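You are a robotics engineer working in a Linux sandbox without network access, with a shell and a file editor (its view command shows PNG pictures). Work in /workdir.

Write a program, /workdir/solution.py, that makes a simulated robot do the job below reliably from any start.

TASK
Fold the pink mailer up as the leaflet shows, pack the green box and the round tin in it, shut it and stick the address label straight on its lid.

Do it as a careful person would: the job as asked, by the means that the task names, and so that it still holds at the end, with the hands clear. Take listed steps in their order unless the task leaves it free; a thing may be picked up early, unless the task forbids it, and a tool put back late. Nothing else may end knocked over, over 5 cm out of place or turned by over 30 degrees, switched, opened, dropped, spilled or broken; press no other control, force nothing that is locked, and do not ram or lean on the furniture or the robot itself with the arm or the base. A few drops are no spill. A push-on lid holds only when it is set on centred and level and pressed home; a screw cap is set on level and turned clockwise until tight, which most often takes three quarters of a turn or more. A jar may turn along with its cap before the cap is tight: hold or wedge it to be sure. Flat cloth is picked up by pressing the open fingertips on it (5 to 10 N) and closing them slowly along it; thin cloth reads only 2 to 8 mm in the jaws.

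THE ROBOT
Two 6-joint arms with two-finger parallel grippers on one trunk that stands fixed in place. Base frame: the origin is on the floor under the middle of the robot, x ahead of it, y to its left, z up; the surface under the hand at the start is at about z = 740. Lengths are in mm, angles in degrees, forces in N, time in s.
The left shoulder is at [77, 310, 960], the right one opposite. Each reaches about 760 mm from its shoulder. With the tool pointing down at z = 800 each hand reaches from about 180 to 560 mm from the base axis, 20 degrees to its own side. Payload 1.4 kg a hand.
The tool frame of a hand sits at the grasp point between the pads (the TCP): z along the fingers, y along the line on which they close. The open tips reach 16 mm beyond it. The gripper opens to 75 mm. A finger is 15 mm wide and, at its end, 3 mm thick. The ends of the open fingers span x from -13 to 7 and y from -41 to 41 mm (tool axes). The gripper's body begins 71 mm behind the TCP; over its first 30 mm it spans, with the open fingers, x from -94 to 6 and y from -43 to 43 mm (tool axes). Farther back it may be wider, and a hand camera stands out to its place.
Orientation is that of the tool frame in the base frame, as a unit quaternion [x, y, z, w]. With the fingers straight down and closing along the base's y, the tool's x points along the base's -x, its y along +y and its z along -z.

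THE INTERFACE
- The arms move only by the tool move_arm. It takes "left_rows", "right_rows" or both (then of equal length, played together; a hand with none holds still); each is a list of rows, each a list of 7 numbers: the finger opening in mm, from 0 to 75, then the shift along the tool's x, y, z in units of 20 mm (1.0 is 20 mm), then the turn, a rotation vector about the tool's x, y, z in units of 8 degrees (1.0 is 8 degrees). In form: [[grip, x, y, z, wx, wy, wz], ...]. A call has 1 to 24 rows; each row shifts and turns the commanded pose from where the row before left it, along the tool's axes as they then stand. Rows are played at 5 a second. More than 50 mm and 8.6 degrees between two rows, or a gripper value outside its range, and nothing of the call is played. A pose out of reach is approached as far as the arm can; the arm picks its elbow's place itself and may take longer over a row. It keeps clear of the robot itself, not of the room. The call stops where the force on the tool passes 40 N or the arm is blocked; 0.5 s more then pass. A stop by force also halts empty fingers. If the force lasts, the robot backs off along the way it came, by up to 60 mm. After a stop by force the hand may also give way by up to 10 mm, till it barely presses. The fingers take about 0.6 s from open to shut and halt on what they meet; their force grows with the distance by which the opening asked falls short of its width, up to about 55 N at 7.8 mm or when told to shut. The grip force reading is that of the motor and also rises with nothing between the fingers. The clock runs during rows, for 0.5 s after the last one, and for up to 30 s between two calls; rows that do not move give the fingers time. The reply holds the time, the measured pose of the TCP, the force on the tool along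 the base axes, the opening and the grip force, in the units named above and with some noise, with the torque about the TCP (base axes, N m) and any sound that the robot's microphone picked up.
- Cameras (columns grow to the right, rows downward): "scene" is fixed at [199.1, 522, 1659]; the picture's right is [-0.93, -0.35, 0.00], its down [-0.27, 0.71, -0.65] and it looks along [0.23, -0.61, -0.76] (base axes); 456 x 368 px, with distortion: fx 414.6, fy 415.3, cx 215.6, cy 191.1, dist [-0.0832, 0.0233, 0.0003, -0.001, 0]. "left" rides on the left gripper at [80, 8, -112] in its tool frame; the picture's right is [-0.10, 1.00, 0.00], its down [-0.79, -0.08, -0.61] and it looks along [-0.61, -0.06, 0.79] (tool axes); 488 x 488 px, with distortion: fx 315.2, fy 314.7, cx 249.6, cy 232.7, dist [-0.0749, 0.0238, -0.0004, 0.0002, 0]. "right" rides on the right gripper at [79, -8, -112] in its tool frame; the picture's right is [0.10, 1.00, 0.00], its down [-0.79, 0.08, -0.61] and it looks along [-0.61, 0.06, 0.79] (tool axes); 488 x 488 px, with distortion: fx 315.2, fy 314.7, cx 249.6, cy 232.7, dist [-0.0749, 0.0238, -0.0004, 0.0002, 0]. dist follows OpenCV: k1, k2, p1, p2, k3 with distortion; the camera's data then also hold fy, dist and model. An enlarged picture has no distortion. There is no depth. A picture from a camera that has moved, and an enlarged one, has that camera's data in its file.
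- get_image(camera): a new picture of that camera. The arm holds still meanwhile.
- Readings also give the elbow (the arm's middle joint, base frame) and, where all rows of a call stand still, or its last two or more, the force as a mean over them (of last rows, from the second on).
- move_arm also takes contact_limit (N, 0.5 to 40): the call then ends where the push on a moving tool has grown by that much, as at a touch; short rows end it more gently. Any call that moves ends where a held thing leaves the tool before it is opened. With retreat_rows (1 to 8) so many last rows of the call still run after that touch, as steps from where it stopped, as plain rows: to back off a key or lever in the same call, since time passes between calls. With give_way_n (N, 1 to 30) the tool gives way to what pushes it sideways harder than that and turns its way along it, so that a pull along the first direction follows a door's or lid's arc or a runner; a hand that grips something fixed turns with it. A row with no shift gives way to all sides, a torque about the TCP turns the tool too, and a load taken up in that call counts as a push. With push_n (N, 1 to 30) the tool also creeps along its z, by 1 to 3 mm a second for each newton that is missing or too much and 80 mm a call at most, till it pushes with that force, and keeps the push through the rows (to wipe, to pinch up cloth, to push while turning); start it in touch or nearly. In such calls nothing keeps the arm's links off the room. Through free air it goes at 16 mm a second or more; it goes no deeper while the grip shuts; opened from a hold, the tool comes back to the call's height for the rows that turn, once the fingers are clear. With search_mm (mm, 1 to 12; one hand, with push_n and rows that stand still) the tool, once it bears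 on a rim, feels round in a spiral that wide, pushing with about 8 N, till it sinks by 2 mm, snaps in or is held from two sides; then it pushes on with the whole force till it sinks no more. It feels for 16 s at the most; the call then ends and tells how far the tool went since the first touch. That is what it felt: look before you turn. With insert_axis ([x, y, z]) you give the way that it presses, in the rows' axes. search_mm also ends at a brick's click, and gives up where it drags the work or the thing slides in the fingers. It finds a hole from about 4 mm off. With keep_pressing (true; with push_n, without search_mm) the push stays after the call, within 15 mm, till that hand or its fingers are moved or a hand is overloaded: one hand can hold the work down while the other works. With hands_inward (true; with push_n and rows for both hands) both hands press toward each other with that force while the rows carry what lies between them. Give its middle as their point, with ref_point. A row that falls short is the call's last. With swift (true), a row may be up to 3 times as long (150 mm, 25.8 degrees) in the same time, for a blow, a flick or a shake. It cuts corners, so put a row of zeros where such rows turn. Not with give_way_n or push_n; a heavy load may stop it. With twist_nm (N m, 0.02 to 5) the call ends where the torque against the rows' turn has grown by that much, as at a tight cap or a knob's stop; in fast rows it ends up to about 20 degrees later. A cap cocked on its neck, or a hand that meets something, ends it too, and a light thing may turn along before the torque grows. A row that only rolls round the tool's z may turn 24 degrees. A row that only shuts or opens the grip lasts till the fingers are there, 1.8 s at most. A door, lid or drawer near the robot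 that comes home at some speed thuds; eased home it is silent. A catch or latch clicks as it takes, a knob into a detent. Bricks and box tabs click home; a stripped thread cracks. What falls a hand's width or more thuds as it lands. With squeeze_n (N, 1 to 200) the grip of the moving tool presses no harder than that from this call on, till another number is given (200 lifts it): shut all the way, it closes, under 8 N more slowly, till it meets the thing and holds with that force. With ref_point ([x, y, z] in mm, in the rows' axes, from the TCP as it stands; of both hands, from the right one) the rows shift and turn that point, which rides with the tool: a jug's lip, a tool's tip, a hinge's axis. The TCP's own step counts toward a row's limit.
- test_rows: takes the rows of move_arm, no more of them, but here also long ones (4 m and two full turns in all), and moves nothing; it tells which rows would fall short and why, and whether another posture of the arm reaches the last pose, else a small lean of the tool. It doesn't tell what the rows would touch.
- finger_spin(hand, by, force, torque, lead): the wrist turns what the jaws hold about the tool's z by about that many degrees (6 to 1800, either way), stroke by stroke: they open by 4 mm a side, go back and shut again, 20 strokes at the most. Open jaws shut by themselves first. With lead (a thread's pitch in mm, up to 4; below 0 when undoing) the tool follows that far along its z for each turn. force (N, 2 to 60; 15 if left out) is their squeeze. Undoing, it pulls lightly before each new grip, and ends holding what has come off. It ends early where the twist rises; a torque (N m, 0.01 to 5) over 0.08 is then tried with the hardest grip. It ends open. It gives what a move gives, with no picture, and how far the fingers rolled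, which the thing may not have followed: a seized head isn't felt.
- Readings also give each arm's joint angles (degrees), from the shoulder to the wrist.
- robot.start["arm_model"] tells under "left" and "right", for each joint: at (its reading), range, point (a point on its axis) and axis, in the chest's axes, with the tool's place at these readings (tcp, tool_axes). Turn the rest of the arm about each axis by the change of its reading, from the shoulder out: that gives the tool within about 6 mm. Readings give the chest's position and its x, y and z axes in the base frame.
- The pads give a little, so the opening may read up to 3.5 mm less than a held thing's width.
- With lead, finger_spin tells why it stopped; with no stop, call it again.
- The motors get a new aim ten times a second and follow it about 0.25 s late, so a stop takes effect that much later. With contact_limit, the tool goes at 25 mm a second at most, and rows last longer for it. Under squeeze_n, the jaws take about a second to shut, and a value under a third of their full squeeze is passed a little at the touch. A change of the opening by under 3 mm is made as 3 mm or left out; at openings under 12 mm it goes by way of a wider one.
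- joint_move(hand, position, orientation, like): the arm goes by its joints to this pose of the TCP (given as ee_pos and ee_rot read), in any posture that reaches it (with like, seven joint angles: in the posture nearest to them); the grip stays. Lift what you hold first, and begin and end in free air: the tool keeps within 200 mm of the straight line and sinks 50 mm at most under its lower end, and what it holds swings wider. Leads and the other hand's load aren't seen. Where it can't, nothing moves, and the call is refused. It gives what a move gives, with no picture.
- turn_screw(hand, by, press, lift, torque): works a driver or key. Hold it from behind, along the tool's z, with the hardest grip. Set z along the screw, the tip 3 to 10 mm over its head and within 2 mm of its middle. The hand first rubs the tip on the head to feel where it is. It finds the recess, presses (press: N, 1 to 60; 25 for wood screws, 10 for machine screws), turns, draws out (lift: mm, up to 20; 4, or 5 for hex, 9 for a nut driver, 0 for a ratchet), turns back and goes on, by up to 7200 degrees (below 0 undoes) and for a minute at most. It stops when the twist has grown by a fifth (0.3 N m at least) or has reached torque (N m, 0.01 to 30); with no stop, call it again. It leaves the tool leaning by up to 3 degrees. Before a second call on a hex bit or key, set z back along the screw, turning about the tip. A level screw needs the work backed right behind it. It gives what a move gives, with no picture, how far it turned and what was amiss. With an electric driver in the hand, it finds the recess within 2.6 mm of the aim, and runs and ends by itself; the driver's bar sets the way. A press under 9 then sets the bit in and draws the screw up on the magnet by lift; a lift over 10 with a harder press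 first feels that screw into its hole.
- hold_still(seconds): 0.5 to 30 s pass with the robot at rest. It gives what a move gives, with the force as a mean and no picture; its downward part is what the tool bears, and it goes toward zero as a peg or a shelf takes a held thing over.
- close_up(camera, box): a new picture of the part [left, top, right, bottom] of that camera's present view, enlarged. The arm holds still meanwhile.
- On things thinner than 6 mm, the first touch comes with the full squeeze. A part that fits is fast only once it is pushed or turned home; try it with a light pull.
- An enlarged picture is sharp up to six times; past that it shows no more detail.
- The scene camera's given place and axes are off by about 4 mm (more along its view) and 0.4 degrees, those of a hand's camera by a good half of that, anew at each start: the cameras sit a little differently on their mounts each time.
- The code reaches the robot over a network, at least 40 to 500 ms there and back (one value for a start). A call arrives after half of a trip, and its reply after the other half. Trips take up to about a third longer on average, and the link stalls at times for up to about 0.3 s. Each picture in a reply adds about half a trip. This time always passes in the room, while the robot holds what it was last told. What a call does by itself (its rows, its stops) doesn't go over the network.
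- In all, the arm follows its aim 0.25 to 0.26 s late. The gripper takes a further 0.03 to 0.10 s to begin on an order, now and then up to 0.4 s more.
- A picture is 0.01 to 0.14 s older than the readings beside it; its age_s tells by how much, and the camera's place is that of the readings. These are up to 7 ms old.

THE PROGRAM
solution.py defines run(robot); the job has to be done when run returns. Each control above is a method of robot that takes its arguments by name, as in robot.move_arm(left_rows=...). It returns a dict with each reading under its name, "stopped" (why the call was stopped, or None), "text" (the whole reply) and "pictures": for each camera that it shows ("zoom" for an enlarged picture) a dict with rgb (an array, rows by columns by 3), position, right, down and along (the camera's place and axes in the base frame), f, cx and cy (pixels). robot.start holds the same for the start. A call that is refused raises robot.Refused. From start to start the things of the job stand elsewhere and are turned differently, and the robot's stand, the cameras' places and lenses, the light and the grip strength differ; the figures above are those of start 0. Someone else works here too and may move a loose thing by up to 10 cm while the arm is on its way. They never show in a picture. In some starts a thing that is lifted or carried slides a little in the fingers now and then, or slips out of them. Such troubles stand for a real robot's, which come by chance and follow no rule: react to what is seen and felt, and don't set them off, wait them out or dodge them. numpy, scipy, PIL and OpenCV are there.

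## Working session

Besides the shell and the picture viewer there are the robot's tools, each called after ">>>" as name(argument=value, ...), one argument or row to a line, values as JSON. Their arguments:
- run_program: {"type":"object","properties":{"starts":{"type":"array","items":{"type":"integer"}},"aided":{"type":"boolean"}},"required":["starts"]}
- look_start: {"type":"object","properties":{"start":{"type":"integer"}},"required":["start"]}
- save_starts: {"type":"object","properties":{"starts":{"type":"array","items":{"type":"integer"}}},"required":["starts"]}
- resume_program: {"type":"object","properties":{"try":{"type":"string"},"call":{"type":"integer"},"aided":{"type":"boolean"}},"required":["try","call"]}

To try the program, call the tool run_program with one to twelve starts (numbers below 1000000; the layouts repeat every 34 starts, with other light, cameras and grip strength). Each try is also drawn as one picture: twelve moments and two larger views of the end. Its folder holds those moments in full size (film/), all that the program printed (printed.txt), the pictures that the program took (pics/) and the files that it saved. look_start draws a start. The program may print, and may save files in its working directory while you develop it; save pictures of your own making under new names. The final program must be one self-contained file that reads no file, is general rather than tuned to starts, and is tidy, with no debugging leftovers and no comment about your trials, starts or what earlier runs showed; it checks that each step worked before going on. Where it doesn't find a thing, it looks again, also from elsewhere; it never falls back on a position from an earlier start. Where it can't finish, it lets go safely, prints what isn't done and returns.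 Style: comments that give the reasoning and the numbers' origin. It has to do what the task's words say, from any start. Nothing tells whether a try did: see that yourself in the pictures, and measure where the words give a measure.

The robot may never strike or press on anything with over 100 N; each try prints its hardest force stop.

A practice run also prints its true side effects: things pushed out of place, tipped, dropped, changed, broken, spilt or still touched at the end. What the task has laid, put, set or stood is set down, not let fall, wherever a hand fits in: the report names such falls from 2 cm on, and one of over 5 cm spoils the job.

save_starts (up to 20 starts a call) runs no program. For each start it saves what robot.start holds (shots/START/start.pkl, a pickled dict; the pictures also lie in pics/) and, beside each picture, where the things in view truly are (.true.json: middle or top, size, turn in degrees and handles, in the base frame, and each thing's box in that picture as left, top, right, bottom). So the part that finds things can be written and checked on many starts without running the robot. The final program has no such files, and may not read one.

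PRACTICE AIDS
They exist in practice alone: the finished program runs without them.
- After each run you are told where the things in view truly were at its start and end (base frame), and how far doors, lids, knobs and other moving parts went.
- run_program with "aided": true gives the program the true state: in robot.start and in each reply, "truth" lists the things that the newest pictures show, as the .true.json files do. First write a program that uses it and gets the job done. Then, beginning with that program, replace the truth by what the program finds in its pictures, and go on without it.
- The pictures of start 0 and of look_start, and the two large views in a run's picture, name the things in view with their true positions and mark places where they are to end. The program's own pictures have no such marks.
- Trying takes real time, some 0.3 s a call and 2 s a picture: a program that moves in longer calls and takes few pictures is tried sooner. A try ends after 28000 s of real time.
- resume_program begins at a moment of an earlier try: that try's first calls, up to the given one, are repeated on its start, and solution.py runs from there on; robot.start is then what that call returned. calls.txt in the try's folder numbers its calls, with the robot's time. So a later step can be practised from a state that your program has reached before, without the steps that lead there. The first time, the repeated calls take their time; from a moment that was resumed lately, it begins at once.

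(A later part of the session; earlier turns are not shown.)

```bash
cd /workdir && cat src/j_planner.py src/e_hands.py src/f_calibrate.py
```

```text
# ---------------------------------------------------------------------------- choosing places

LOOSE = ("green box", "tin")


def level(places):
    """Origins on the table and yaws of places (x, y, yaw)."""
    return np.concatenate([places[..., :2], np.full(places.shape[:-1] + (1,), TABLE)], -1), places[..., 2]


def balls(points, radius):
    return np.concatenate([points, np.full(points.shape[:-1] + (1,), radius)], -1)


class Planner(Worker):
    """Finds where the work can be done. Costs are squares of what is missing of a margin: 100 means
    that a joint is at its stop, or that the arm touches something."""

    def strain(self, side, at, skip=()):
        """The cost of a way point, or of a stack of them."""
        arm = self.hands.arm[side]
        q = arm.solve(at.tip, at.R, rounds=1)
        aims = q + np.multiply.outer([0, 0.5, 1] if at.push.any() else [0], arm.lead(q, at.push, at.twist))
        return (shortfall(arm.margin(aims).min(0), 10) ** 2
                + shortfall(body_gap(arm.chain(aims)).min(0), 15) ** 2 / 4
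                + shortfall(self.bench.gap(arm_at(arm.real(q), at.grip), skip), 20) ** 2 / 4)

    def cost_here(self, needs, skip=()):
        return sum(self.strain(side, at.into(side, self.mailer.origin, self.mailer.yaw), skip) for side, at in needs)

    def outline(self, places):
        """Points of the mailer's rim if it stood at these places."""
        origins, yaws = level(places)
        rim = (self.mailer.points("rim")[::4] - self.mailer.origin) @ self.mailer.R
        return balls(rim @ inverse(rz(yaws)) + origins[..., None, :], 0)

    def place_costs(self, places, needs, skip):
        """`needs` lists (hand, way point) for the work to come."""
        here, (origins, yaws) = self.mailer.place, level(places)
        cost = sum(self.strain(side, at.into(side, origins, yaws), skip) for side, at in needs)
        # On its way the mailer comes no nearer to anything than it is now, or than 12 mm.
        wanted = min(self.bench.gap(self.outline(here), skip), 12)
        for share, gap in ((0.3, wanted), (0.65, wanted), (1, 12)):
            cost += shortfall(self.bench.gap(self.outline(here + share * (places - here)), skip), gap) ** 2 / 2
        # The base must have the table under it.
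        cost += shortfall(places[:, 0] - 54 * cosd(yaws) - 88 * np.abs(sind(yaws)), self.bench.edge + 5) ** 2 / 4
        # The flat blank can only be dragged, which hardly turns it.
        cost += (10 if self.mailer.folds["back"] < 30 else 0.1) * np.abs(yaws - here[2])
        return cost + 0.04 * norm(places[:, :2] - here[:2]) + (yaws / 12) ** 2

    def best_place(self, needs, skip=()):
        """The place for the mailer and its cost; it stays where it is unless a move gains something."""
        here = self.mailer.place
        staying = self.place_costs(here[None], needs, skip)[0]
        if staying < 15:
            return here, staying
        coarse = grid(np.arange(260, 440, 30), np.arange(-150, 226, 37.5), np.r_[-24:25:12, here[2]])
        found = [(staying - 12, 0, here)]
        for place in coarse[self.place_costs(coarse, needs, skip).argsort()[:3]]:
            for reach, swing in ((20, 8), (8, 3), (4, 2)):
                places = around(place, reach, reach, swing, swing)
                costs = self.place_costs(places, needs, skip)
                place = places[costs.argmin()]
            found.append((costs.min(), len(found), place))
        cost, moved, place = min(found)
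        return place, cost if moved else staying

    def room(self, place, needs):
        """Spheres that fill what the mailer and the hands take up for this work."""
        here = self.mailer.place
        hands = [at.into(side, *level(place)) for side, at in needs]
        return np.vstack([self.outline(here + share * (place - here)) for share in (0.3, 0.65, 1)]
                         + [hand_at(at.tip - TIP * at.R[:, 2], at.R, at.grip) for at in hands])

    def best_slide(self, name, room):
        """How the left hand best slides a loose thing to where it is in easy reach and out of `room`:
        its fingertips' pose on top of the thing, and the shift."""
        block, shoulder = self.bench.blocks[name], self.hands.arm["left"].points[0]
        top = block.at(0, 0, block.size[2] / 2 - 2)
        shifts = np.c_[grid(np.arange(240, 560, 25), np.arange(100, 520, 25)), np.full(13 * 17, top[2])] - top
        body = balls(block.centre + np.outer([-0.5, 0, 0.5], rz(block.yaw)[:, 0]) * (block.size[0] - block.size[1]), 24)
        out = norm((top + shifts - shoulder)[:, :2])  # the hand's camera sees the table from 240 mm out
        cost = 0.03 * norm(shifts) + (out - out.clip(240, 440)) ** 2 / 25
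        cost += shortfall(top[0] + shifts[:, 0], self.bench.edge + 70) ** 2 / 4
        for share in np.linspace(0.2, 1, 5):
            moved = body + balls(share * shifts, 0)[:, None]
            for gap, now in ((self.bench.gap(moved, [name]), self.bench.gap(body, [name])), (self.mailer.gap(moved), self.mailer.gap(body))):
                cost += shortfall(gap, 25 if share == 1 else min(now, 10)) ** 2 / 2
        cost += shortfall(sphere_gap(moved, room), 45) ** 2 / 8
        best = None
        for az, pitch in grid([110, 145, 180, 215], [5, 22, 40]):
            at = At(top, held(az, pitch), 22, (0, 0, -5))
            total = cost + self.strain("left", at, [name]) + self.strain("left", at.but(tip=top + shifts, R=np.tile(at.R, (len(shifts), 1, 1))), [name])
            if best is None or total.min() < best[0]:
                best = total.min(), at, shifts[total.argmin()]
        return best[1:]

    def best_grip(self, name):
        """The left hand's best pose for gripping a loose thing, its pitch, and its cost."""
        block = self.bench.blocks[name]
        bearings, pitches = ((block.yaw + vec(0, 180), [0, 10, 20, 30]) if name == "green box" else (np.arange(60, 271, 15), [20]))
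        ways = grid(bearings, pitches)
        at = At(np.tile([*block.centre[:2], TABLE + 4], (len(ways), 1)), held(*ways.T), 66)
        cost = self.strain("left", at, [name]) + self.strain("left", at.but(tip=at.tip + 70 * UP), [name]) + 0.2 * ways[:, 1]
        cost += shortfall(self.mailer.gap(hand_at(at.tip - TIP * at.R[..., 2], at.R, at.grip)), 10) ** 2
        k = cost.argmin()
        return At(at.tip[k], at.R[k], at.grip), ways[k, 1], cost[k]


# ---------------------------------------------------------------------------- moving

class At:
    """A point of a hand's way: the middle between the fingertips, the tool's axes, the opening, and
    the force (N) and torque (N mm) that the fingertips are to exert there."""

    def __init__(self, tip, R, grip, push=(0, 0, 0), twist=(0, 0, 0)):
        self.tip, self.R, self.grip = np.array(tip, float), R, grip
        self.push, self.twist = np.array(push, float), np.array(twist, float)

    def but(self, **changes):
        return At(**vars(self) | changes)

    def off(self, *shift, out=0.0, grip=None):
        """Without force, shifted, and drawn back along the fingers by `out`."""
        return At(self.tip + (shift or 0) - out * self.R[:, 2], self.R, self.grip if grip is None else grip)

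    def into(self, side, origin, yaw):
        """A point of a left hand's way in a thing's own axes, as this hand's in the base frame."""
        mirror = np.diag([1, SIGN[side], 1])
        M = rz(yaw) @ mirror
        return At(origin + M @ self.tip, M @ self.R @ mirror, self.grip, M @ self.push, SIGN[side] * M @ self.twist)

    def towards(self, goal, share):
        a, b = vars(self), vars(goal)
        return At(R=self.R @ turn(share * turn_of(self.R.T @ goal.R)), **{k: a[k] + share * (b[k] - a[k]) for k in a if k != "R"})


def stack(way, name):
    return np.array([getattr(at, name) for at in way], float)


class Track:
    """One row for each way point, with the joint angles to command there."""

    def __init__(self, arm, way, rests=None):
        if rests is None:
            rests = arm.nearest(arm.solve(stack(way, "tip"), stack(way, "R")), stack(way, "tip"))
        self.way, self.aims = way, arm.allowed(rests + arm.lead(rests, stack(way, "push"), stack(way, "twist")))


class Hands:
    """Moves both hands and takes their pictures, in true (calibrated) coordinates."""

    FRICTION = vec(0.12, 0.38, 0.35, 0.25, 0.2, 0.17)  # degrees by which each joint trails when it moves

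    def __init__(self, robot):
        self.robot, self.reply, self.heard, self.short = robot, robot.start, "", 0
        self.arm = {side: Arm(robot.start, side) for side in SIDES}
        self.goal = {side: At(*self.pose(side), self.width(side)) for side in SIDES}
        # The last command is the wished joint angles, plus friction's lag on the side `slack` (-1 to 1)
        # to which each joint last moved, plus a trim for what the joints are found to be off besides.
        self.aim, self.wish, self.slack, self.trim = ({side: np.zeros(6) for side in SIDES} for _ in range(4))
        self.adrift = set()
        for side in SIDES:
            self.anchor(side)

    def joints(self, side):
        return np.array(self.reply[side + "_joint angles"])[Arm.USED]

    def pose(self, side, q=None):
        p, R = self.arm[side].real(self.joints(side) if q is None else q)[:2]
        return p + TIP * R[:, 2], R

    def width(self, side):
        return float(self.reply[side + "_width"])

    def spheres(self, side):
        return arm_at(self.arm[side].real(self.joints(side)), self.width(side))

    def halted(self, side):
        """After a stop the command is the pose that was measured then, a few millimetres from this one."""
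        self.aim[side] = self.wish[side] = self.joints(side)
        self.goal[side] = At(*self.pose(side), self.goal[side].grip)
        self.adrift.add(side)

    def anchor(self, side):
        """Rows are steps from the last command. In free air, a joint move makes that known exactly."""
        self.halted(side)
        p, R = self.arm[side].chain(self.aim[side])[:2]
        with suppress(self.robot.Refused):
            self.reply = self.robot.joint_move(hand=side, position=p.tolist(), like=np.insert(self.aim[side], 2, 0).tolist(),
                                               orientation=Rotation.from_matrix(R).as_quat().tolist())
            self.adrift.remove(side)

    def commands(self, side, wishes):
        slacks = []
        for step in np.diff(np.vstack([self.wish[side], wishes]), axis=0):
            self.slack[side] = (self.slack[side] + step / 0.15).clip(-1, 1)
            slacks.append(self.slack[side])
        return self.arm[side].allowed(wishes + self.trim[side] + self.FRICTION * slacks)

    def retrim(self, side):
        """For a hand that has come to rest in free air: the next move makes up for what it is off."""
        miss = self.wish[side] - self.joints(side)
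        self.trim[side] = (self.trim[side] + 0.5 * miss * (np.abs(self.slack[side]) == 1)).clip(-1.5, 1.5)
        self.wish[side] = self.joints(side)

    def track(self, side, way, speed):
        """Straight lines through the way points. A newton moves the command by up to 7 mm, so a
        change of force is spread over several rows too."""
        rows, here = [], self.goal[side]
        for goal in way:
            n = int(np.ceil(max(norm(goal.tip - here.tip) / (0.2 * speed), norm(turn_of(here.R.T @ goal.R)) / 7,
                                norm(goal.push - here.push) / 2.5, 1) - 1e-3))
            rows += [here.towards(goal, (k + 1) / n) for k in range(n)]
            here = goal
        return Track(self.arm[side], rows)

    def play(self, tracks, **options):
        """Plays tracks for one hand or both together. Gives the number of rows that are left when
        the robot stops early, and why it did. A row that falls a little short ends only its call."""
        first, length = 0, max(len(track.way) for track in tracks.values())
        while first < length:
            rows, aims, numbers = {}, {}, np.arange(first, min(first + 24, length))
            for side, track in tracks.items():
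                k = numbers.clip(0, len(track.way) - 1)
                aims[side] = np.vstack([self.aim[side], self.commands(side, track.aims[k])])
                p, R = self.arm[side].chain(aims[side])[:2]
                back = inverse(R[:-1])
                rows[side + "_rows"] = np.c_[stack(track.way, "grip")[k].clip(0, 75), apply(back, np.diff(p, axis=0)) / 20,
                                             turn_of(back @ R[1:]) / 8]
            steps = np.vstack(list(rows.values()))
            if norm(steps[:, 1:4]).max() > 2.45 or norm(steps[:, 4:]).max() > 1.06:
                options = options | {"swift": True}
            try:
                self.reply = self.robot.move_arm(**{name: r.tolist() for name, r in rows.items()}, **options)
            except self.robot.Refused as why:
                return length - first, str(why)
            text = self.reply["text"]
            self.heard += "".join(re.findall(r"heard:.*", text))
            stop, short = re.search(r"stopped in row (\d+).*", text), re.search(r"out of reach.*?row (\d+).*short by ([\d.]+).*", text)
            played = min(int((stop or short)[1]), len(numbers)) if stop or short else len(numbers)
            first += played
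            for side, track in tracks.items():
                k, (before, last) = min(first, len(track.way)) - 1, aims[side][played - 1:played + 1]
                self.aim[side], self.wish[side], self.goal[side] = last, track.aims[k], track.way[k]
                if f"{side} hand out of reach" in text and short:  # the command stays where the arm could get to
                    step = 20 * norm(rows[side + "_rows"][played - 1, 1:4])
                    self.aim[side] = last + (before - last) * min(float(short[2]) / max(step, 1), 1)
                    self.adrift.add(side)
            if stop or self.reply["stopped"] and not short:
                for side in SIDES:
                    self.halted(side)
                return length - first + 1, stop[0] if stop else self.reply["stopped"]
            before, self.short = self.short, float(short[2]) if short else 0
            if self.short > max(before + 3, 25):
                return length - first, short[0]
        return 0, None

    def wait(self, seconds):
        self.reply = self.robot.hold_still(seconds=seconds)

    def view(self, camera):
        """A new picture; a hand's camera gets its calibrated place."""
        view = View(self.robot.get_image(camera=camera)["pictures"][camera], np.vstack([self.spheres(side) for side in SIDES]))
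        if camera in SIDES:
            view.side, view.joints = camera, self.joints(camera)
            p, R = self.arm[camera].chain(view.joints)[:2]
            view.mount = R.T @ (view.eye - p), R.T @ view.R
            view.eye, view.R = self.arm[camera].camera(view.joints, view.mount)
        return view


def calibrate(arms, sights, place):
    """Finds the arms' errors and the blank's place (x, y, yaw) with which all sights agree. A sight
    is a hand's view with the flat blank fitted to it. Gives the place and each sight's misfit."""
    usual, spread, n = np.tile(Arm.USUAL, 2), np.tile(Arm.SPREAD, 2), len(Arm.USUAL)
    # Besides the fit's own doubt, the joints repeat to about 0.4 mm and 0.1 degrees.
    weights = np.array([np.linalg.cholesky(np.linalg.inv(blank.doubt + np.diag([0.16] * 3 + [0.01] * 3))).T for _, blank in sights])
    seen = np.array([(blank.origin - view.eye) @ view.R for view, blank in sights])
    turned = np.array([view.R.T @ blank.R for view, blank in sights])
    joints, *mounts = (np.array(part) for part in zip(*[(view.joints, *view.mount) for view, _ in sights]))
    own = [np.array([view.side == side for view, _ in sights]) for side in SIDES]

    def misfits(x):
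        eye, R = np.zeros((len(sights), 3)), np.zeros((len(sights), 3, 3))
        for side, k, errors in zip(SIDES, own, np.split(usual + spread * x[3:], 2)):
            eye[k], R[k] = arms[side].camera(joints[k], [part[k] for part in mounts], errors)
        return apply(weights, np.c_[eye + apply(R, seen) - [*x[:2], TABLE], turn_of(R @ turned @ rz(-x[2]))])

    x = np.r_[place, (np.r_[arms["left"].errors, arms["right"].errors] - usual) / spread]
    trust = np.ones((len(sights), 1))
    for _ in range(3):  # a sight that disagrees with the rest loses its weight
        x = least_squares(lambda x: np.r_[(trust * misfits(x)).ravel(), x[3:]], x, method="lm", ftol=1e-3).x
        trust = 1 / np.hypot(1, norm(misfits(x)) / 5)[:, None]
    for side, errors in zip(SIDES, np.split(usual + spread * x[3:], 2)):
        arms[side].errors = errors
    return x[:3], norm(misfits(x))
```

```bash
cd /workdir && cat src/z_dev.py; cat mk.sh; cat tmp/sub.py; cat tmp/dryall.sh; cat tmp/lg.sh
```

```text
# ---------------------------------------------------------------- development aids
import pickle, os, sys, time, glob, traceback, json
np.set_printoptions(precision=1, suppress=True, linewidth=220)
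_log = open('log.txt', 'w', buffering=1)
def log(*a): _log.write(' '.join(map(str, a)) + '\n')
NAMES = {'front':'front wall','back':'back wall','lid':'lid','tuck':'tuck flap'}
SHORT = {'front':'F','back':'B','lid':'lid','tuck':'tuck'}
for _s in SIDES:
    for _a,_b,_k in (('front ear','front ear','fe'),('back ear','back ear','be'),('outer','outer wall','o'),('top','wall top','t'),('inner','inner wall','i'),('wing','lid wing','w')):
        NAMES[f'{_s} {_a}'] = f'{_s} {_b}'; SHORT[f'{_s} {_a}'] = _s[0].upper()+_k
class Dev: fresh = set(); moved = 0; job = None; truth = {}; n = 0; gauge = None; t = 0; shots = 0
def true_place():
    m = Dev.truth.get('pink mailer')
    return None if m is None else gauged(vec(*m['centre'][:2], m['yaw'] + 90))
def gauged(p):
    if Dev.gauge is None: return p
    a, b = Dev.gauge; d = rz(b[2] - a[2])[:2, :2] @ (p[:2] - a[:2]) + b[:2]
    return vec(*d, p[2] + b[2] - a[2])
def true_folds(): return {k: Dev.truth['pink mailer ' + n]['now'] for k, n in NAMES.items() if 'pink mailer ' + n in Dev.fresh}
def fold_line(f): return ' '.join(f'{SHORT[k]}={v:.0f}' for k, v in f.items() if k in SHORT and abs(v) > 0.6)
def truth_line():
    m = Dev.truth.get('pink mailer')
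    return (f"{true_place()} tilt {m['tilt']} " if m else '') + fold_line(true_folds()) + ' ?' + ','.join(SHORT[k] for k in NAMES if k not in true_folds())
class Counting:
    def __init__(s, robot): s._r = robot; s.start = robot.start; s.Refused = robot.Refused
    def __getattr__(s, k):
        f = getattr(s._r, k)
        def g(**kw):
            try: r = f(**kw)
            except s.Refused as e: log('    ! refused', k, str(e)[:200]); raise
            Dev.n += 1; Dev.t = r.get('t', Dev.t)
            if 't' in r: Dev.moved = Dev.n
            if 't' in r and k not in ('get_image', 'close_up'): Dev.fresh = set()
            if r.get('truth') is not None and r.get('pictures'): Dev.truth.update({t['name']: t for t in r['truth']}); Dev.fresh = Dev.fresh | {t['name'] for t in r['truth']}
            if k in ('move_arm', 'joint_move', 'hold_still'):
                for line in r['text'].split('\n'):
                    if not line.startswith(('t:', 'stops so far', 'left_', 'right_', 'left joints', 'right joints', 'chest')): log('    !', line[:230])
            return r
        return g
_play = Hands.play
def _logged_play(self, tracks, **options):
    out = _play(self, tracks, **options); m = Dev.job.mailer if Dev.job else None
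    o, M = (m.origin, m.R) if m else (np.zeros(3), np.eye(3))
    where = [f.name for f in traceback.extract_stack()[:-1] if f.name not in ('play', 'move', '<module>', 'run', 'main', 'do', '<lambda>', 'go', 'reach', 'insist', 'face', 'dev_run')][-2:]
    for s, tr in tracks.items():
        p, Rr = self.pose(s); a = tr.way[-1]
        log(f"#{Dev.n} {self.reply['t']} {'/'.join(where)} {s[0].upper()}{len(tr.way)} at {M.T@(p-o)} d {M.T@(p-a.tip)} r {M.T@turn_of(Rr@a.R.T)} F {M.T@self.reply[s+'_contact_force']}{' w %.1f' % self.width(s) if a.grip < 74 else ''}{' g %.0f' % self.reply[s+'_grip_force'] if a.grip < 1 and self.width(s) > 1 else ''}", out[1] or '')
        LAGS.append((s, tr.aims[-1], self.joints(s), tr.aims[-1] - tr.aims[max(-2, -len(tr.aims))], norm(a.push), self.trim[s], self.slack[s], where[-1], Dev.n))
    return out
LAGS = []
Hands.play = _logged_play
def scene_shot(j, tag='', half=190, centre=None):
    sc = Dev.scene; d = np.array([sc['right'], sc['down'], sc['along']]) @ ((j.mailer.at(20, 0, 50) if centre is None else centre) - sc['position'])
    x, y, w = sc['cx'] + sc['f']*d[0]/d[2], sc['cy'] + sc['f']*d[1]/d[2], sc['f']*half/d[2]
    r = j.hands.robot.close_up(camera='scene', box=[max(0,x-w), max(0,y-w*.8), min(455,x+w), min(367,y+w*.8)])
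    cv2.imwrite(f'v{Dev.n:03d}{tag}.jpg', r['pictures']['zoom']['rgb'][..., ::-1]); log(f'#{Dev.n}   >> {tag}', truth_line())
def slim(view):
    d = dict(vars(view))
    for k in ('tint', 'pink', 'dark', 'border', 'votes', 'tree'): d.pop(k, None)
    return d
def begin(robot, cls):
    Dev.scene = {k: v for k, v in robot.start['pictures']['scene'].items() if k != 'rgb'}
    Dev.truth = {t['name']: t for t in robot.start.get('truth') or []}
    Dev.job = cls(Counting(robot)); return Dev.job

DRY = bool(os.environ.get('DRY'))
class Pk(pickle.Pickler):
    def persistent_id(s, o):
        if isinstance(o, type) and o.__module__ == Job.__module__: return o.__name__
        if isinstance(o, Counting): return 'robot'
        if isinstance(o, View): return ('view', slim(o))
def unpk(path, robot):
    class U(pickle.Unpickler):
        def persistent_load(s, k):
            if not isinstance(k, tuple): return robot if k == 'robot' else globals()[k]
            d = k[1]; return View(dict(rgb=d['rgb'], position=d['eye'], right=d['R'][:, 0], down=d['R'][:, 1], along=d['R'][:, 2], f=d['focal'][0], fy=d['focal'][1], cx=d['middle'][0], cy=d['middle'][1], dist=d['dist']), d['robot'])
    return U(open(path, 'rb')).load()
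def thing_truth(name):
    t = Dev.truth.get({'tin': 'round tin', 'label': 'address label'}.get(name, name))
    return None if t is None else vec(*gauged(vec(*t['centre'][:2], t['yaw'] + 90 * (name == 'label'))), t['centre'][2])
class DevJob(Job):
    cheat = True; extra = False
    def look(self, side, az=125):
        if DRY:
            self.face(side, self.mailer.at(20, 0, 30), az, 15, distance=400); M_[0] = self.mailer; return
        return super().look(side, az)
    def measure(self, views):
        prior = self.mailer; t0 = time.process_time()
        got = Job.measure(self, views); side = views[0].side; dt = time.process_time() - t0
        rec = dict(n=Dev.n, step=Dev.step, views=[slim(v) for v in views], prior=(prior.place, prior.folds), holds=dict(self.holds), worked=set(self.worked), locked=set(self.locked))
        if Dev.aided:
            if len(true_folds()) < len(NAMES): self.hands.robot.get_image(camera='scene')
            tp, tf = true_place(), true_folds(); tp[2] = prior.yaw + wrap(tp[2] - prior.yaw, 180)
            rec['truth'] = tp, tf, Dev.truth['pink mailer']['tilt'], Dev.truth['pink mailer']['centre'][2]
            bad = {SHORT[k]: round(got.folds[k] - v) for k, v in tf.items() if abs(got.folds[k] - v) > 5}
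            log(f'#{Dev.n} LOOK {side[0]} sup {got.support:.2f} err', np.round(got.place - tp), str(bad).replace("'", ''), 'moved', np.round(tp - prior.place), 'true', truth_line(), f'| {dt:.1f}s')
        else: log(f'#{Dev.n} LOOK {side[0]} sup {got.support:.2f} moved', np.round(got.place - prior.place), got.place, fold_line(got.folds), f'| {dt:.1f}s')
        rec['got'] = got.place, got.folds
        for v in rec['views']: v['rgb'] = cv2.imencode('.png', v['rgb'])[1]
        pickle.dump(rec, open(f'look{Dev.n:04d}.pkl', 'wb'))
        return got
    def astray(self, side): return not DRY and super().astray(side)
    def seat_tabs(self, side): return super().seat_tabs(side) or DRY
    def gone(self, block): return not DRY and super().gone(block)
    def inside(self, name):
        if DRY: self.look('left', 100); return name not in self.bench.blocks
        out = super().inside(name); log('   INSIDE', name, out); return out
    def label_on_lid(self):
        if DRY: Dev.lab = getattr(Dev, 'lab', 0) + 1; return vec(0, 0, 0) if Dev.lab > 1 else None
        out = super().label_on_lid(); log('   LABEL', out); return out
    def peek(self, tag=''):
        if tag == 'held' and not DRY: pickle.dump(dict(view=slim(self.hands.view('right')), pose=self.hands.pose('right'), place=self.mailer.place), open('held.pkl', 'wb')); return
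        if DRY or not Dev.aided: return
        if tag: return scene_shot(self, tag)
        im = self.hands.robot.get_image(camera='scene')['pictures']['scene']['rgb']; log(f'#{Dev.n}   >>', truth_line())
        sc = Dev.scene; d = np.array([sc['right'], sc['down'], sc['along']]) @ (self.mailer.at(20, 0, 70) - sc['position'])
        x, y = int(np.clip(sc['cx'] + sc['f']*d[0]/d[2], 95, 360)), int(np.clip(sc['cy'] + sc['f']*d[1]/d[2], 85, 282))
        cv2.imwrite(f'v{Dev.n:03d}.jpg', cv2.resize(np.asarray(im)[y-85:y+85, x-95:x+95, ::-1], None, fx=2.5, fy=2.5, interpolation=cv2.INTER_CUBIC))
    def find(self, name):
        if DRY:
            b = self.bench.blocks[name]; self.face('right' if name == 'label' else 'left', b.centre, 170, 12, distance=330); return b
        b = super().find(name); log(f'#{Dev.n} FIND', name, b.centre, round(b.yaw, 1), round(b.misfit, 2), 'true', thing_truth(name)); return b
    def best_place(self, needs, skip=()):
        t0 = time.process_time(); p, c = super().best_place(needs, skip); log('   PLAN', self.mailer.place, '->', p, f'cost {c:.0f}', skip, f'{time.process_time()-t0:.1f}s'); return p, c
    def choose(self, options, first=None, **kw):
        side, place = super().choose(options, first, **kw); c = self.place_costs(place[None], options[side], ())[0]
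        if c > 20: log('   CHOSE', Dev.k, side, place, f'cost {c:.0f}', ' '.join(f'{k}{s[0]}:{self.why(s, at.into(s, *level(place)))}' for k, (s, at) in enumerate(options[side]) if self.strain(s, at.into(s, *level(place))) > 8), 'rim %.0f' % min(self.bench.gap(self.outline(self.mailer.place + f * (place - self.mailer.place))) for f in (.3, .65, 1)))
        return side, place
    def why(self, s, at):
        arm = self.hands.arm[s]; q = arm.solve(at.tip, at.R); aims = q + np.outer([0, .5, 1], arm.lead(q, at.push, at.twist)); sp = arm_at(arm.real(q), at.grip)
        g = {'J': arm.margin(aims).min() * 2, 'body': body_gap(arm.chain(aims)).min() + 5, 'field': self.bench.gap(sp, list(self.bench.blocks))} | {k[:4]: b.gap(sp) for k, b in self.bench.blocks.items()}
        return ','.join(f'{k}{v / 2 if k == "J" else v - 5 * (k == "body"):.0f}' for k, v in g.items() if v < 16)
    def best_slide(self, name, room):
        at, shift = super().best_slide(name, room); log('   SLIDE', name, at.tip, shift, at.R[:, 2] * 10); return at, shift
    def best_grip(self, name):
        out = super().best_grip(name); log('   GRIP', name, out[0].R[:, 2] * 10, out[1:]); return out
    def travel(self, side, goal):
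        try: super().travel(side, goal)
        except Failed as e:
            q = self.hands.arm[side].solve(goal.tip, goal.R)
            log('   ! travel:', e, 'margin %.0f' % self.hands.arm[side].margin(q), 'gaps', self.gaps(side, q[None], [goal.grip])[0], 'from', self.gaps(side, self.hands.joints(side)[None], [self.hands.width(side)])[0]); raise
    def look_round(self):
        if not DRY:
            super().look_round()
            t = Dev.truth.get('pink mailer')
            if t: Dev.gauge = vec(*t['centre'][:2], t['yaw'] + 90), self.mailer.place
            log('SURVEY', self.mailer.place, 'gauge', Dev.gauge, 'edge', self.bench.edge, {k: (b.centre, round(b.yaw)) for k, b in self.bench.blocks.items()}); return
        T = Dev.truth; self.mailer = M_[0]
        for a in self.hands.arm.values(): a.errors = a.errors * 0
        for s in SIDES: self.hands.anchor(s)
        x0 = max(self.mailer.points('rim')[:, 0].max() + 10, 550); C = Bench.CELLS
        self.bench = Bench(np.where((C[:, 0] > x0) & (C[:, 1] > -350) & (C[:, 1] < 40), 20 + 2.2 * (C[:, 0] - x0), 0), min(190, self.mailer.points('rim')[:, 0].min()))
        real = sorted(f for f in glob.glob('/workdir/runs/*/ck0.pkl') if int(f.split('start')[1].split('/')[0]) % 34 == int(sys.argv[1]) and f >= '/workdir/runs/097')
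        if real:
            o = unpk(real[-1], None)[0]; self.bench = o.bench; M_[0] = self.mailer = o.mailer.folded({}); log('REAL', real[-1]); return
        for k in THINGS:
            t = thing_truth(k); self.bench.note(k, Block((*t[:2], TABLE + THINGS[k][1]), t[2], THINGS[k][0]))
def dev_run(robot, upto=None, cheat=True, extra=False, tries=2):
    resume = robot.start['t'] > 1; Job.TRIES = tries
    if resume:
        key = lambda r: vec(r['t'], *r['left_joint angles'], *r['right_joint angles'])
        cks = [(norm(np.load(f) - key(robot.start)), -os.path.getmtime(f), f[:-4]) for f in glob.glob('/workdir/runs/*/ck*.npy')]
        d, _, path = min(cks); log('RESUME', path, round(d, 1))
        c = Counting(robot); j, d = unpk(path + '.pkl', c); Dev.job = j
        for k, v in d.items(): setattr(Dev, k, v)
        Dev.n = Dev.moved = d.get('moved', Dev.n - 1); j.mailer = j.mailer.folded({}); vars(j).setdefault("pressed", False)
        for a in ('worked', 'locked'): vars(j).setdefault(a, set())
        j.hands.short = 0
    else:
        j = begin(robot, DevJob); Dev.k = 0; Dev.step = 'survey'
    Dev.aided = robot.start.get('truth') is not None; j.cheat = cheat and Dev.aided; j.extra = extra
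    try:
        if not resume: j.look_round()
        for k, step in enumerate(j.steps()):
            if k < Dev.k: continue
            Dev.k, Dev.step = k, step[0]
            if not DRY: Pk(open(f'ck{k}.pkl', 'wb')).dump((j, {a: getattr(Dev, a) for a in ('k', 'n', 'gauge', 'truth', 'scene', 't', 'step', 'moved')}))
            if not DRY: r = j.hands.reply; np.save(f'ck{k}.npy', vec(r['t'], *r['left_joint angles'], *r['right_joint angles']))
            if k == upto: break
            log(f'#{Dev.n} {Dev.t} ===== ck{k} @{Dev.moved}', step[0]); j.insist(*step)
        log(f'#{Dev.n} {Dev.t} ===== END @{Dev.moved} cpu {time.process_time():.0f}')
    except Failed as e: log('===== FAILED', e); print('FAILED', e)
    except Exception: log(traceback.format_exc()); print(traceback.format_exc()[-300:])
    pickle.dump(LAGS, open('lags.pkl', 'wb'))
_print = print
def print(*a): log('   PRINT', *a); _print(*a)
M_ = [None]
def resumed(robot):
    key = lambda r: vec(r['t'], *r['left_joint angles'], *r['right_joint angles'])
    d, _, path = min((norm(np.load(f) - key(robot.start)), -os.path.getmtime(f), f[:-4]) for f in glob.glob('/workdir/runs/*/ck*.npy'))
    log('RESUME', path, round(d, 1)); j, d = unpk(path + '.pkl', Counting(robot)); Dev.job = j
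    for k, v in d.items(): setattr(Dev, k, v)
    Dev.n = Dev.moved = d.get('moved', Dev.n - 1); Dev.aided = robot.start.get('truth') is not None; j.cheat = Dev.aided; j.hands.short = 0
    return j
def tip_shot(j, side, finger=0, half=60, tag=''):
    g = j.hands.width(side) / 2 * finger; x, y = 249.6 + 315 * (g + 8 * (1 if side == 'right' else -1)) / 150, 232.7 - 315 * 0.1
    if not hasattr(Dev, 'mount'): Dev.mount = {}
    if side not in Dev.mount: Dev.mount[side] = j.hands.view(side)
    v = Dev.mount[side]; v.eye, v.R = j.hands.arm[side].camera(j.hands.joints(side), v.mount); p, R = j.hands.pose(side)
    x, y = v.project(p + g * R[:, 1])
    r = j.hands.robot.close_up(camera=side, box=[max(0, x - half), max(0, y - half), min(487, x + half), min(487, y + half)])
    cv2.imwrite(f'v{Dev.n:03d}{tag}.jpg', r['pictures']['zoom']['rgb'][..., ::-1]); log(f'#{Dev.n}   >> {tag}', truth_line())
#!/bin/bash
# usage: mk.sh < experiment   : solution.py = src + dev aids + experiment
cd /workdir; cat > tmp/exp.py; cat src/[a-y]_*.py src/z_dev.py tmp/exp.py > solution.py; python3 -m py_compile solution.py
def sub(f,a,b,n=1):
    f='/workdir/src/'+[x for x in __import__('os').listdir('/workdir/src') if x.startswith(f)][0]
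    s=open(f).read(); assert s.count(a)>=1,(f,a); assert n==0 or s.count(a)==1,('many',f,a); open(f,'w').write(s.replace(a,b))
def between(f,a,b,new):
    f='/workdir/src/'+[x for x in __import__('os').listdir('/workdir/src') if x.startswith(f)][0]
    s=open(f).read(); i=s.index(a); k=s.index(b,i); open(f,'w').write(s[:i]+new+s[k:])
#!/bin/bash
cd /workdir; printf '%s\n' "$@" | xargs -P2 -I{} sh -c 'python3 tmp/fake.py {} > tmp/dry/out{}.txt 2>&1'
for n in "$@"; do grep -a 'PRINT\|! travel\|CHOSE\|Error' tmp/dry/$n/log.txt | awk '!s[$0]++' | head -5 | cut -c1-170 | sed "s/^ */$n: /; s/ \+/ /g"; done; echo "ended: $(for n in "$@"; do grep -ac '=== END' tmp/dry/$n/log.txt; done | grep -c 1) of $#"
#!/bin/bash
# usage: lg.sh run fromRegex toRegex
cd /workdir; for d in runs/$1; do echo "== $d"; sed -n "/${2:-SURVEY}/,/${3:-ZZZZ}/p" $d/log.txt | grep -av 'travel/travel\|SURVEY' | sed -E 's/^(#[0-9]+) [0-9.]+ [a-z_]+\//\1 /; s/^(#[0-9]+) [0-9.]+ /\1 /; s/ \?[A-Za-z,]*//; s/([0-9])\.([] ])/\1\2/g; s/ [LR][a-z]*=-?[0-2] / /g; s/ [LR][a-z]*=-?[0-2] / /g; s/ [LR][a-z]*=-?[0-2]$//; s/ +/ /g; s/\[ /[/g; s/-0([] ])/0\1/g; s/the right //; s/\(the readings.*//' | cut -c1-${W:-150}; done
```

```bash
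cd /workdir && cat src/b_shape.py; sed -n 1,144p src/c_model.py
```

```text
def hand_spheres(opening):
    """The gripper as spheres (x, y, z, radius) in tool axes, from its given size and its outline."""
    out = []
    for z, back, thick in ((12, -7, 3), (4, -14, 4), (-6, -23, 5.5), (-18, -33, 8), (-30, -44, 12),
                           (-43, -58, 17), (-57, -90, 23)):
        r = max(thick / 2, 2.5)
        for x in np.linspace(6 - r, back + r, int((6 - back) / max(1.6 * r, 9)) + 1):
            out += [(x, s * (opening + thick) / 2, z, r) for s in (-1, 1)]
    out += [(x, y, -77, 11) for x in np.linspace(-84, -4, 5) for y in np.linspace(-33, 33, 4)]
    out += [(-44, 0, z, 30) for z in (-105, -130, -155, -180)] + [(-84, 0, -97, 15)]
    out += [(x, 0, -122, 7) for x in (0, 15, 30, 45, 60)] + [(88, 0, -120, 17)]
    return np.array(out, float)


SHUT, SPREADING = hand_spheres(0), hand_spheres(1) - hand_spheres(0)
# The larger spheres by which the robot keeps the gripper off its own body, fitted to what test_rows refuses.
GUARD = np.array([(94, 0, -125, 14), (-40, 0, -142, 38)] + [(x, s * y, z, r) for s in (-1, 1) for x, y, z, r in (
    (-83, 42, -61, 28), (-7, 34, -53, 37), (-2, 35, -1, 19))], float)


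def carried(spheres, p, R):
    """Spheres in tool axes, in the base frame."""
    centres = spheres[..., :3] @ inverse(R) + p[..., None, :]
    return np.concatenate([centres, np.broadcast_to(spheres[..., 3:], centres.shape[:-1] + (1,))], -1)


def hand_at(p, R, opening):
    return carried(SHUT + np.multiply.outer(opening, SPREADING), p, R)


def links_at(p, R, P, A):
    """Spheres of the wrist's motors, the forearm, the elbow and the upper arm, from what Arm.chain gives."""
    elbow, knuckle, axis = P[..., 2, :], P[..., 3, :], A[..., 3, :]
    wrist = p + R @ vec(-44, 0, -167)
    out, ridge = unit(P[..., 4, :] - wrist), unit(cross(knuckle - elbow, axis))
    spheres = [(wrist + out * d, 34) for d in (50, 68)] + [(knuckle + axis * d, 34) for d in (-12, 12)]
    spheres += [((wrist + out * 55) * (1 - f) + (knuckle + out * 25) * f, 26) for f in (0.5, 0.9)]
    spheres += [((elbow + ridge * 45) * (1 - f) + knuckle * f, 36) for f in np.linspace(0.1, 0.85, 6)]
    spheres += [(elbow * (1 - f) + P[..., 1, :] * f, 48) for f in np.linspace(-0.15, 1, 6)]
    return np.stack([np.concatenate([c, np.full(c.shape[:-1] + (1,), r)], -1) for c, r in spheres], -2)


def arm_at(chain, opening):
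    return np.concatenate([hand_at(chain[0], chain[1], opening), links_at(*chain)], -2)


def sphere_gap(a, b):
    squares = (a[..., :3] ** 2).sum(-1)[..., None] + (b[..., :3] ** 2).sum(-1)[..., None, :] - 2 * a[..., :3] @ inverse(b[..., :3])
    return (np.sqrt(squares.clip(0)) - a[..., :, None, 3] - b[..., None, :, 3]).min((-1, -2))


def corner_gap(beyond, spheres):
    """Least gap of spheres whose middles lie so far beyond each face of a square-edged body."""
    return (norm(np.maximum(beyond, 0)) + np.minimum(beyond.max(-1), 0) - spheres[..., 3]).min(-1)


def body_gap(chain):
    """An arm's gap to where the robot refuses to go: the stand's plate (x < 155, z from 800 to 857),
    the post on its axis, and the arm's own shoulder."""
    spheres = np.concatenate([carried(GUARD, *chain[:2]), links_at(*chain)], -2)
    free = spheres[..., :-2, :]
    return np.min([corner_gap(np.abs(free[..., [0, 2]] - [0, 828.5]) - [155, 28.5], free),
                   (norm(spheres[..., :2]) - spheres[..., 3]).min(-1),
                   sphere_gap(spheres[..., :-14, :], spheres[..., -3:, :])], 0)


class Block:
    """A level box: its middle, the bearing of its first side, and its size."""

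    def __init__(self, centre, yaw, size):
        self.centre, self.yaw, self.size = np.array(centre, float), yaw, np.array(size, float)

    def at(self, *offset):
        return self.centre + rz(self.yaw) @ offset

    def gap(self, spheres):
        return corner_gap(np.abs((spheres[..., :3] - self.centre) @ rz(self.yaw)) - self.size / 2, spheres)


# ---------------------------------------------------------------------------- the mailer
# Its own axes: u runs towards the lid, v to the left, z up, from the table under the base's middle.

CARD = 2.8  # thickness of the board


class Panel:
    """A convex piece of the flat blank, hinged to its parent along a line through `hinge`."""

    def __init__(self, parent, hinge, out, outline):
        self.parent, self.hinge, self.out = parent, vec(*hinge, CARD / 2), vec(*out, 0)
        self.axis = cross(self.out, UP)
        corners = np.c_[outline, np.full(len(outline), CARD / 2)]
        if cross(corners, np.roll(corners, -1, 0))[:, 2].sum() < 0:
            corners = corners[::-1]
        sides = np.roll(corners, -1, 0) - corners
        self.corners, self.normals = corners, unit(cross(sides, UP))
        self.offsets = (corners * self.normals).sum(1)
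        steps = [(k, (np.arange(n) + 0.5) / n) for k, n in enumerate(np.round(norm(sides) / 6).astype(int)) if n]
        self.rim = np.vstack([corners[k] + np.outer(f, sides[k]) for k, f in steps])
        self.rim_normals = np.vstack([np.tile(self.normals[k], (len(f), 1)) for k, f in steps])
        face = grid(np.arange(-108, 270, 18), np.arange(-207, 210, 18), [CARD / 2])
        self.face = face[self.beside(face) < -2]

    def beside(self, points):
        """How far points of the flat blank lie outside this panel."""
        return (points @ self.normals.T - self.offsets).max(-1)


def blank():
    """The panels, measured on pictures of the flat blank."""
    def both(half):
        return half + [(u, -v) for u, v in half[::-1]]

    rounding = [(250 + 18.5 * cosd(a), 54 + 18.5 * sind(a)) for a in np.linspace(90, 0, 5)]
    panels = {
        "base": Panel(None, (0, 0), (1, 0), both([(-54, 88.3), (54, 88.3)])),
        "front": Panel("base", (-54, 0), (-1, 0), both([(-111.5, 85.3), (-54, 85.3)])),
        "back": Panel("base", (54, 0), (1, 0), both([(54, 85.3), (111.8, 85.3)])),
        "lid": Panel("back", (112, 0), (1, 0), both([(112, 77.5), (216, 77.5)])),
        "tuck": Panel("lid", (216, 0), (1, 0), both([(216, 72.5)] + rounding)),
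    }
    ear = [(57, 85.3), (57, 131), (61, 135), (94.5, 135), (108.5, 110.3), (110.3, 85.3)]
    wing = [(114, 77.5), (119, 92), (126, 102), (136, 110.5), (159, 126), (193, 126), (209, 77.5)]
    for side, s in SIGN.items():
        for name, parent, crease, outline in (
                ("front ear", "front", 85, [(-u, v) for u, v in ear]),
                ("back ear", "back", 85, ear),
                ("wing", "lid", 77, wing),
                ("outer", "base", 88.3, [(-55.5, 88.3), (-55.5, 146.3), (55.5, 146.3), (55.5, 88.3)]),
                ("top", side + " outer", 146.3, [(-51.2, 146.3), (-51, 153.1), (51, 153.1), (51.2, 146.3)]),
                ("inner", side + " top", 153.1, [(-51, 153.1), (-48.4, 209.4), (48.4, 209.4), (51, 153.1)])):
            panels[f"{side} {name}"] = Panel(parent, (0, s * crease), (0, s), [(u, s * v) for u, v in outline])
    for name, panel in panels.items():
        # A rim point is on a cut edge unless the panel's parent or child goes on from there.
        kin = [p for n, p in panels.items() if n == panel.parent or p.parent == name]
        panel.cut = np.min([p.beside(panel.rim + panel.rim_normals) for p in kin], 0) > 0
        panel.line = [name] + (panels[panel.parent].line if panel.parent else [])
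    return panels


def padded(kind):
    """The panels' corners, normals or offsets in one array; those with fewer corners repeat some."""
    return np.array([getattr(panel, kind)[np.arange(12).clip(0, len(panel.corners) - 1)] for panel in PANELS.values()])


PANELS = blank()
CORNERS, NORMALS, OFFSETS = (padded(kind) for kind in ("corners", "normals", "offsets"))
RIM, RIM_NORMALS, CUT = (np.concatenate([getattr(panel, kind) for panel in PANELS.values()]) for kind in ("rim", "rim_normals", "cut"))
OWNER = np.repeat(np.arange(len(PANELS)), [len(panel.rim) for panel in PANELS.values()])


class Mailer:
    """Where the mailer's base lies, and how far each crease is folded (degrees from flat)."""

    def __init__(self, origin, R, folds=None):
        self.origin, self.R = np.array(origin, float), R
        self.folds = {name: 0.0 for name in PANELS} | (folds or {})
        self.yaw = atand(R[1, 0], R[0, 0])
        # For each panel (R, t), which take a point of the flat blank to where it now is.
        self.frames = {}
        creases = turn([panel.axis * self.folds[name] for name, panel in PANELS.items()])
        for (name, panel), crease in zip(PANELS.items(), creases):
            Q, t = self.frames.get(panel.parent, (R, self.origin))
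            self.frames[name] = Q @ crease, t + (Q - Q @ crease) @ panel.hinge
        self.turns, self.shifts = (np.array(part) for part in zip(*self.frames.values()))

    def folded(self, folds):
        return Mailer(self.origin, self.R, self.folds | folds)

    def placed(self, x, y, yaw):
        return Mailer((x, y, TABLE), rz(yaw), self.folds)

    @property
    def place(self):
        return vec(*self.origin[:2], self.yaw)

    def at(self, *point):
        return self.origin + self.R @ point

    def spot(self, name, u, v):
        """Where this point of the flat blank now is."""
        R, t = self.frames[name]
        return R @ [u, v, CARD / 2] + t

    def points(self, kind):
        """All the panels' rim or face points."""
        return np.vstack([getattr(PANELS[name], kind) @ R.T + t for name, (R, t) in self.frames.items()])

    def gap(self, spheres):
        gaps = []
        for name, (R, t) in self.frames.items():
            p = (spheres[..., :3] - t) @ R
            gaps.append(np.hypot(np.maximum(PANELS[name].beside(p), 0), p[..., 2] - CARD / 2) - spheres[..., 3])
        return np.min(gaps, 0).min(-1) - CARD / 2

    def hits(self, eye, points):
        """For each panel and point: how far before the point the ray from the eye meets the panel
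        (below 0: behind the point; NaN: it misses)."""
        start, way = (eye - self.shifts)[:, None] @ self.turns, (points - eye) @ self.turns
        share = (CARD / 2 + np.sign(start[..., 2]) * CARD / 2 - start[..., 2]) / (way[..., 2] + 1e-9)
        inside = (NORMALS @ inverse(start + share[..., None] * way) < OFFSETS[..., None]).all(1) & (share > 0)
        return np.where(inside, (1 - share) * norm(points - eye), np.nan)

    def edges(self, eye):
        """Where pink ends, seen from the eye: along the silhouette, and on both sides of a cut edge,
        whose flutes are cream. Gives points, ways out of the pink, and each one's panel number."""
        R = self.turns[OWNER]
        rim, out, face = apply(R, RIM) + self.shifts[OWNER], apply(R, RIM_NORMALS), R[..., 2]
        sight = unit(eye - rim)
        facing = (face * sight).sum(1)
        near = rim + face * np.sign(facing)[:, None] * CARD / 2
        far = 2 * rim - near
        across = unit(cross(cross(face, out), sight))
        across *= np.sign((across * out).sum(1))[:, None]
        others = np.arange(len(PANELS))[:, None] != OWNER
        shown = ~((self.hits(eye, near) > 2) & others).any(0) & (np.abs(facing) > np.where(CUT, 0.2, 0.02))
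        cream = CUT & ((out * sight).sum(1) > 0.45)
        beyond = np.where(others, self.hits(eye, np.where(cream[:, None], far, near) + 2.5 * across), np.nan)
        backed, covered = np.isfinite(beyond).any(0), (beyond > -2.5).any(0)
        first, second = shown & (cream | ~backed) & ~covered, shown & cream & backed & ~covered
        return np.vstack([near[first], far[second]]), np.vstack([across[first], -across[second]]), np.r_[OWNER[first], OWNER[second]]
```

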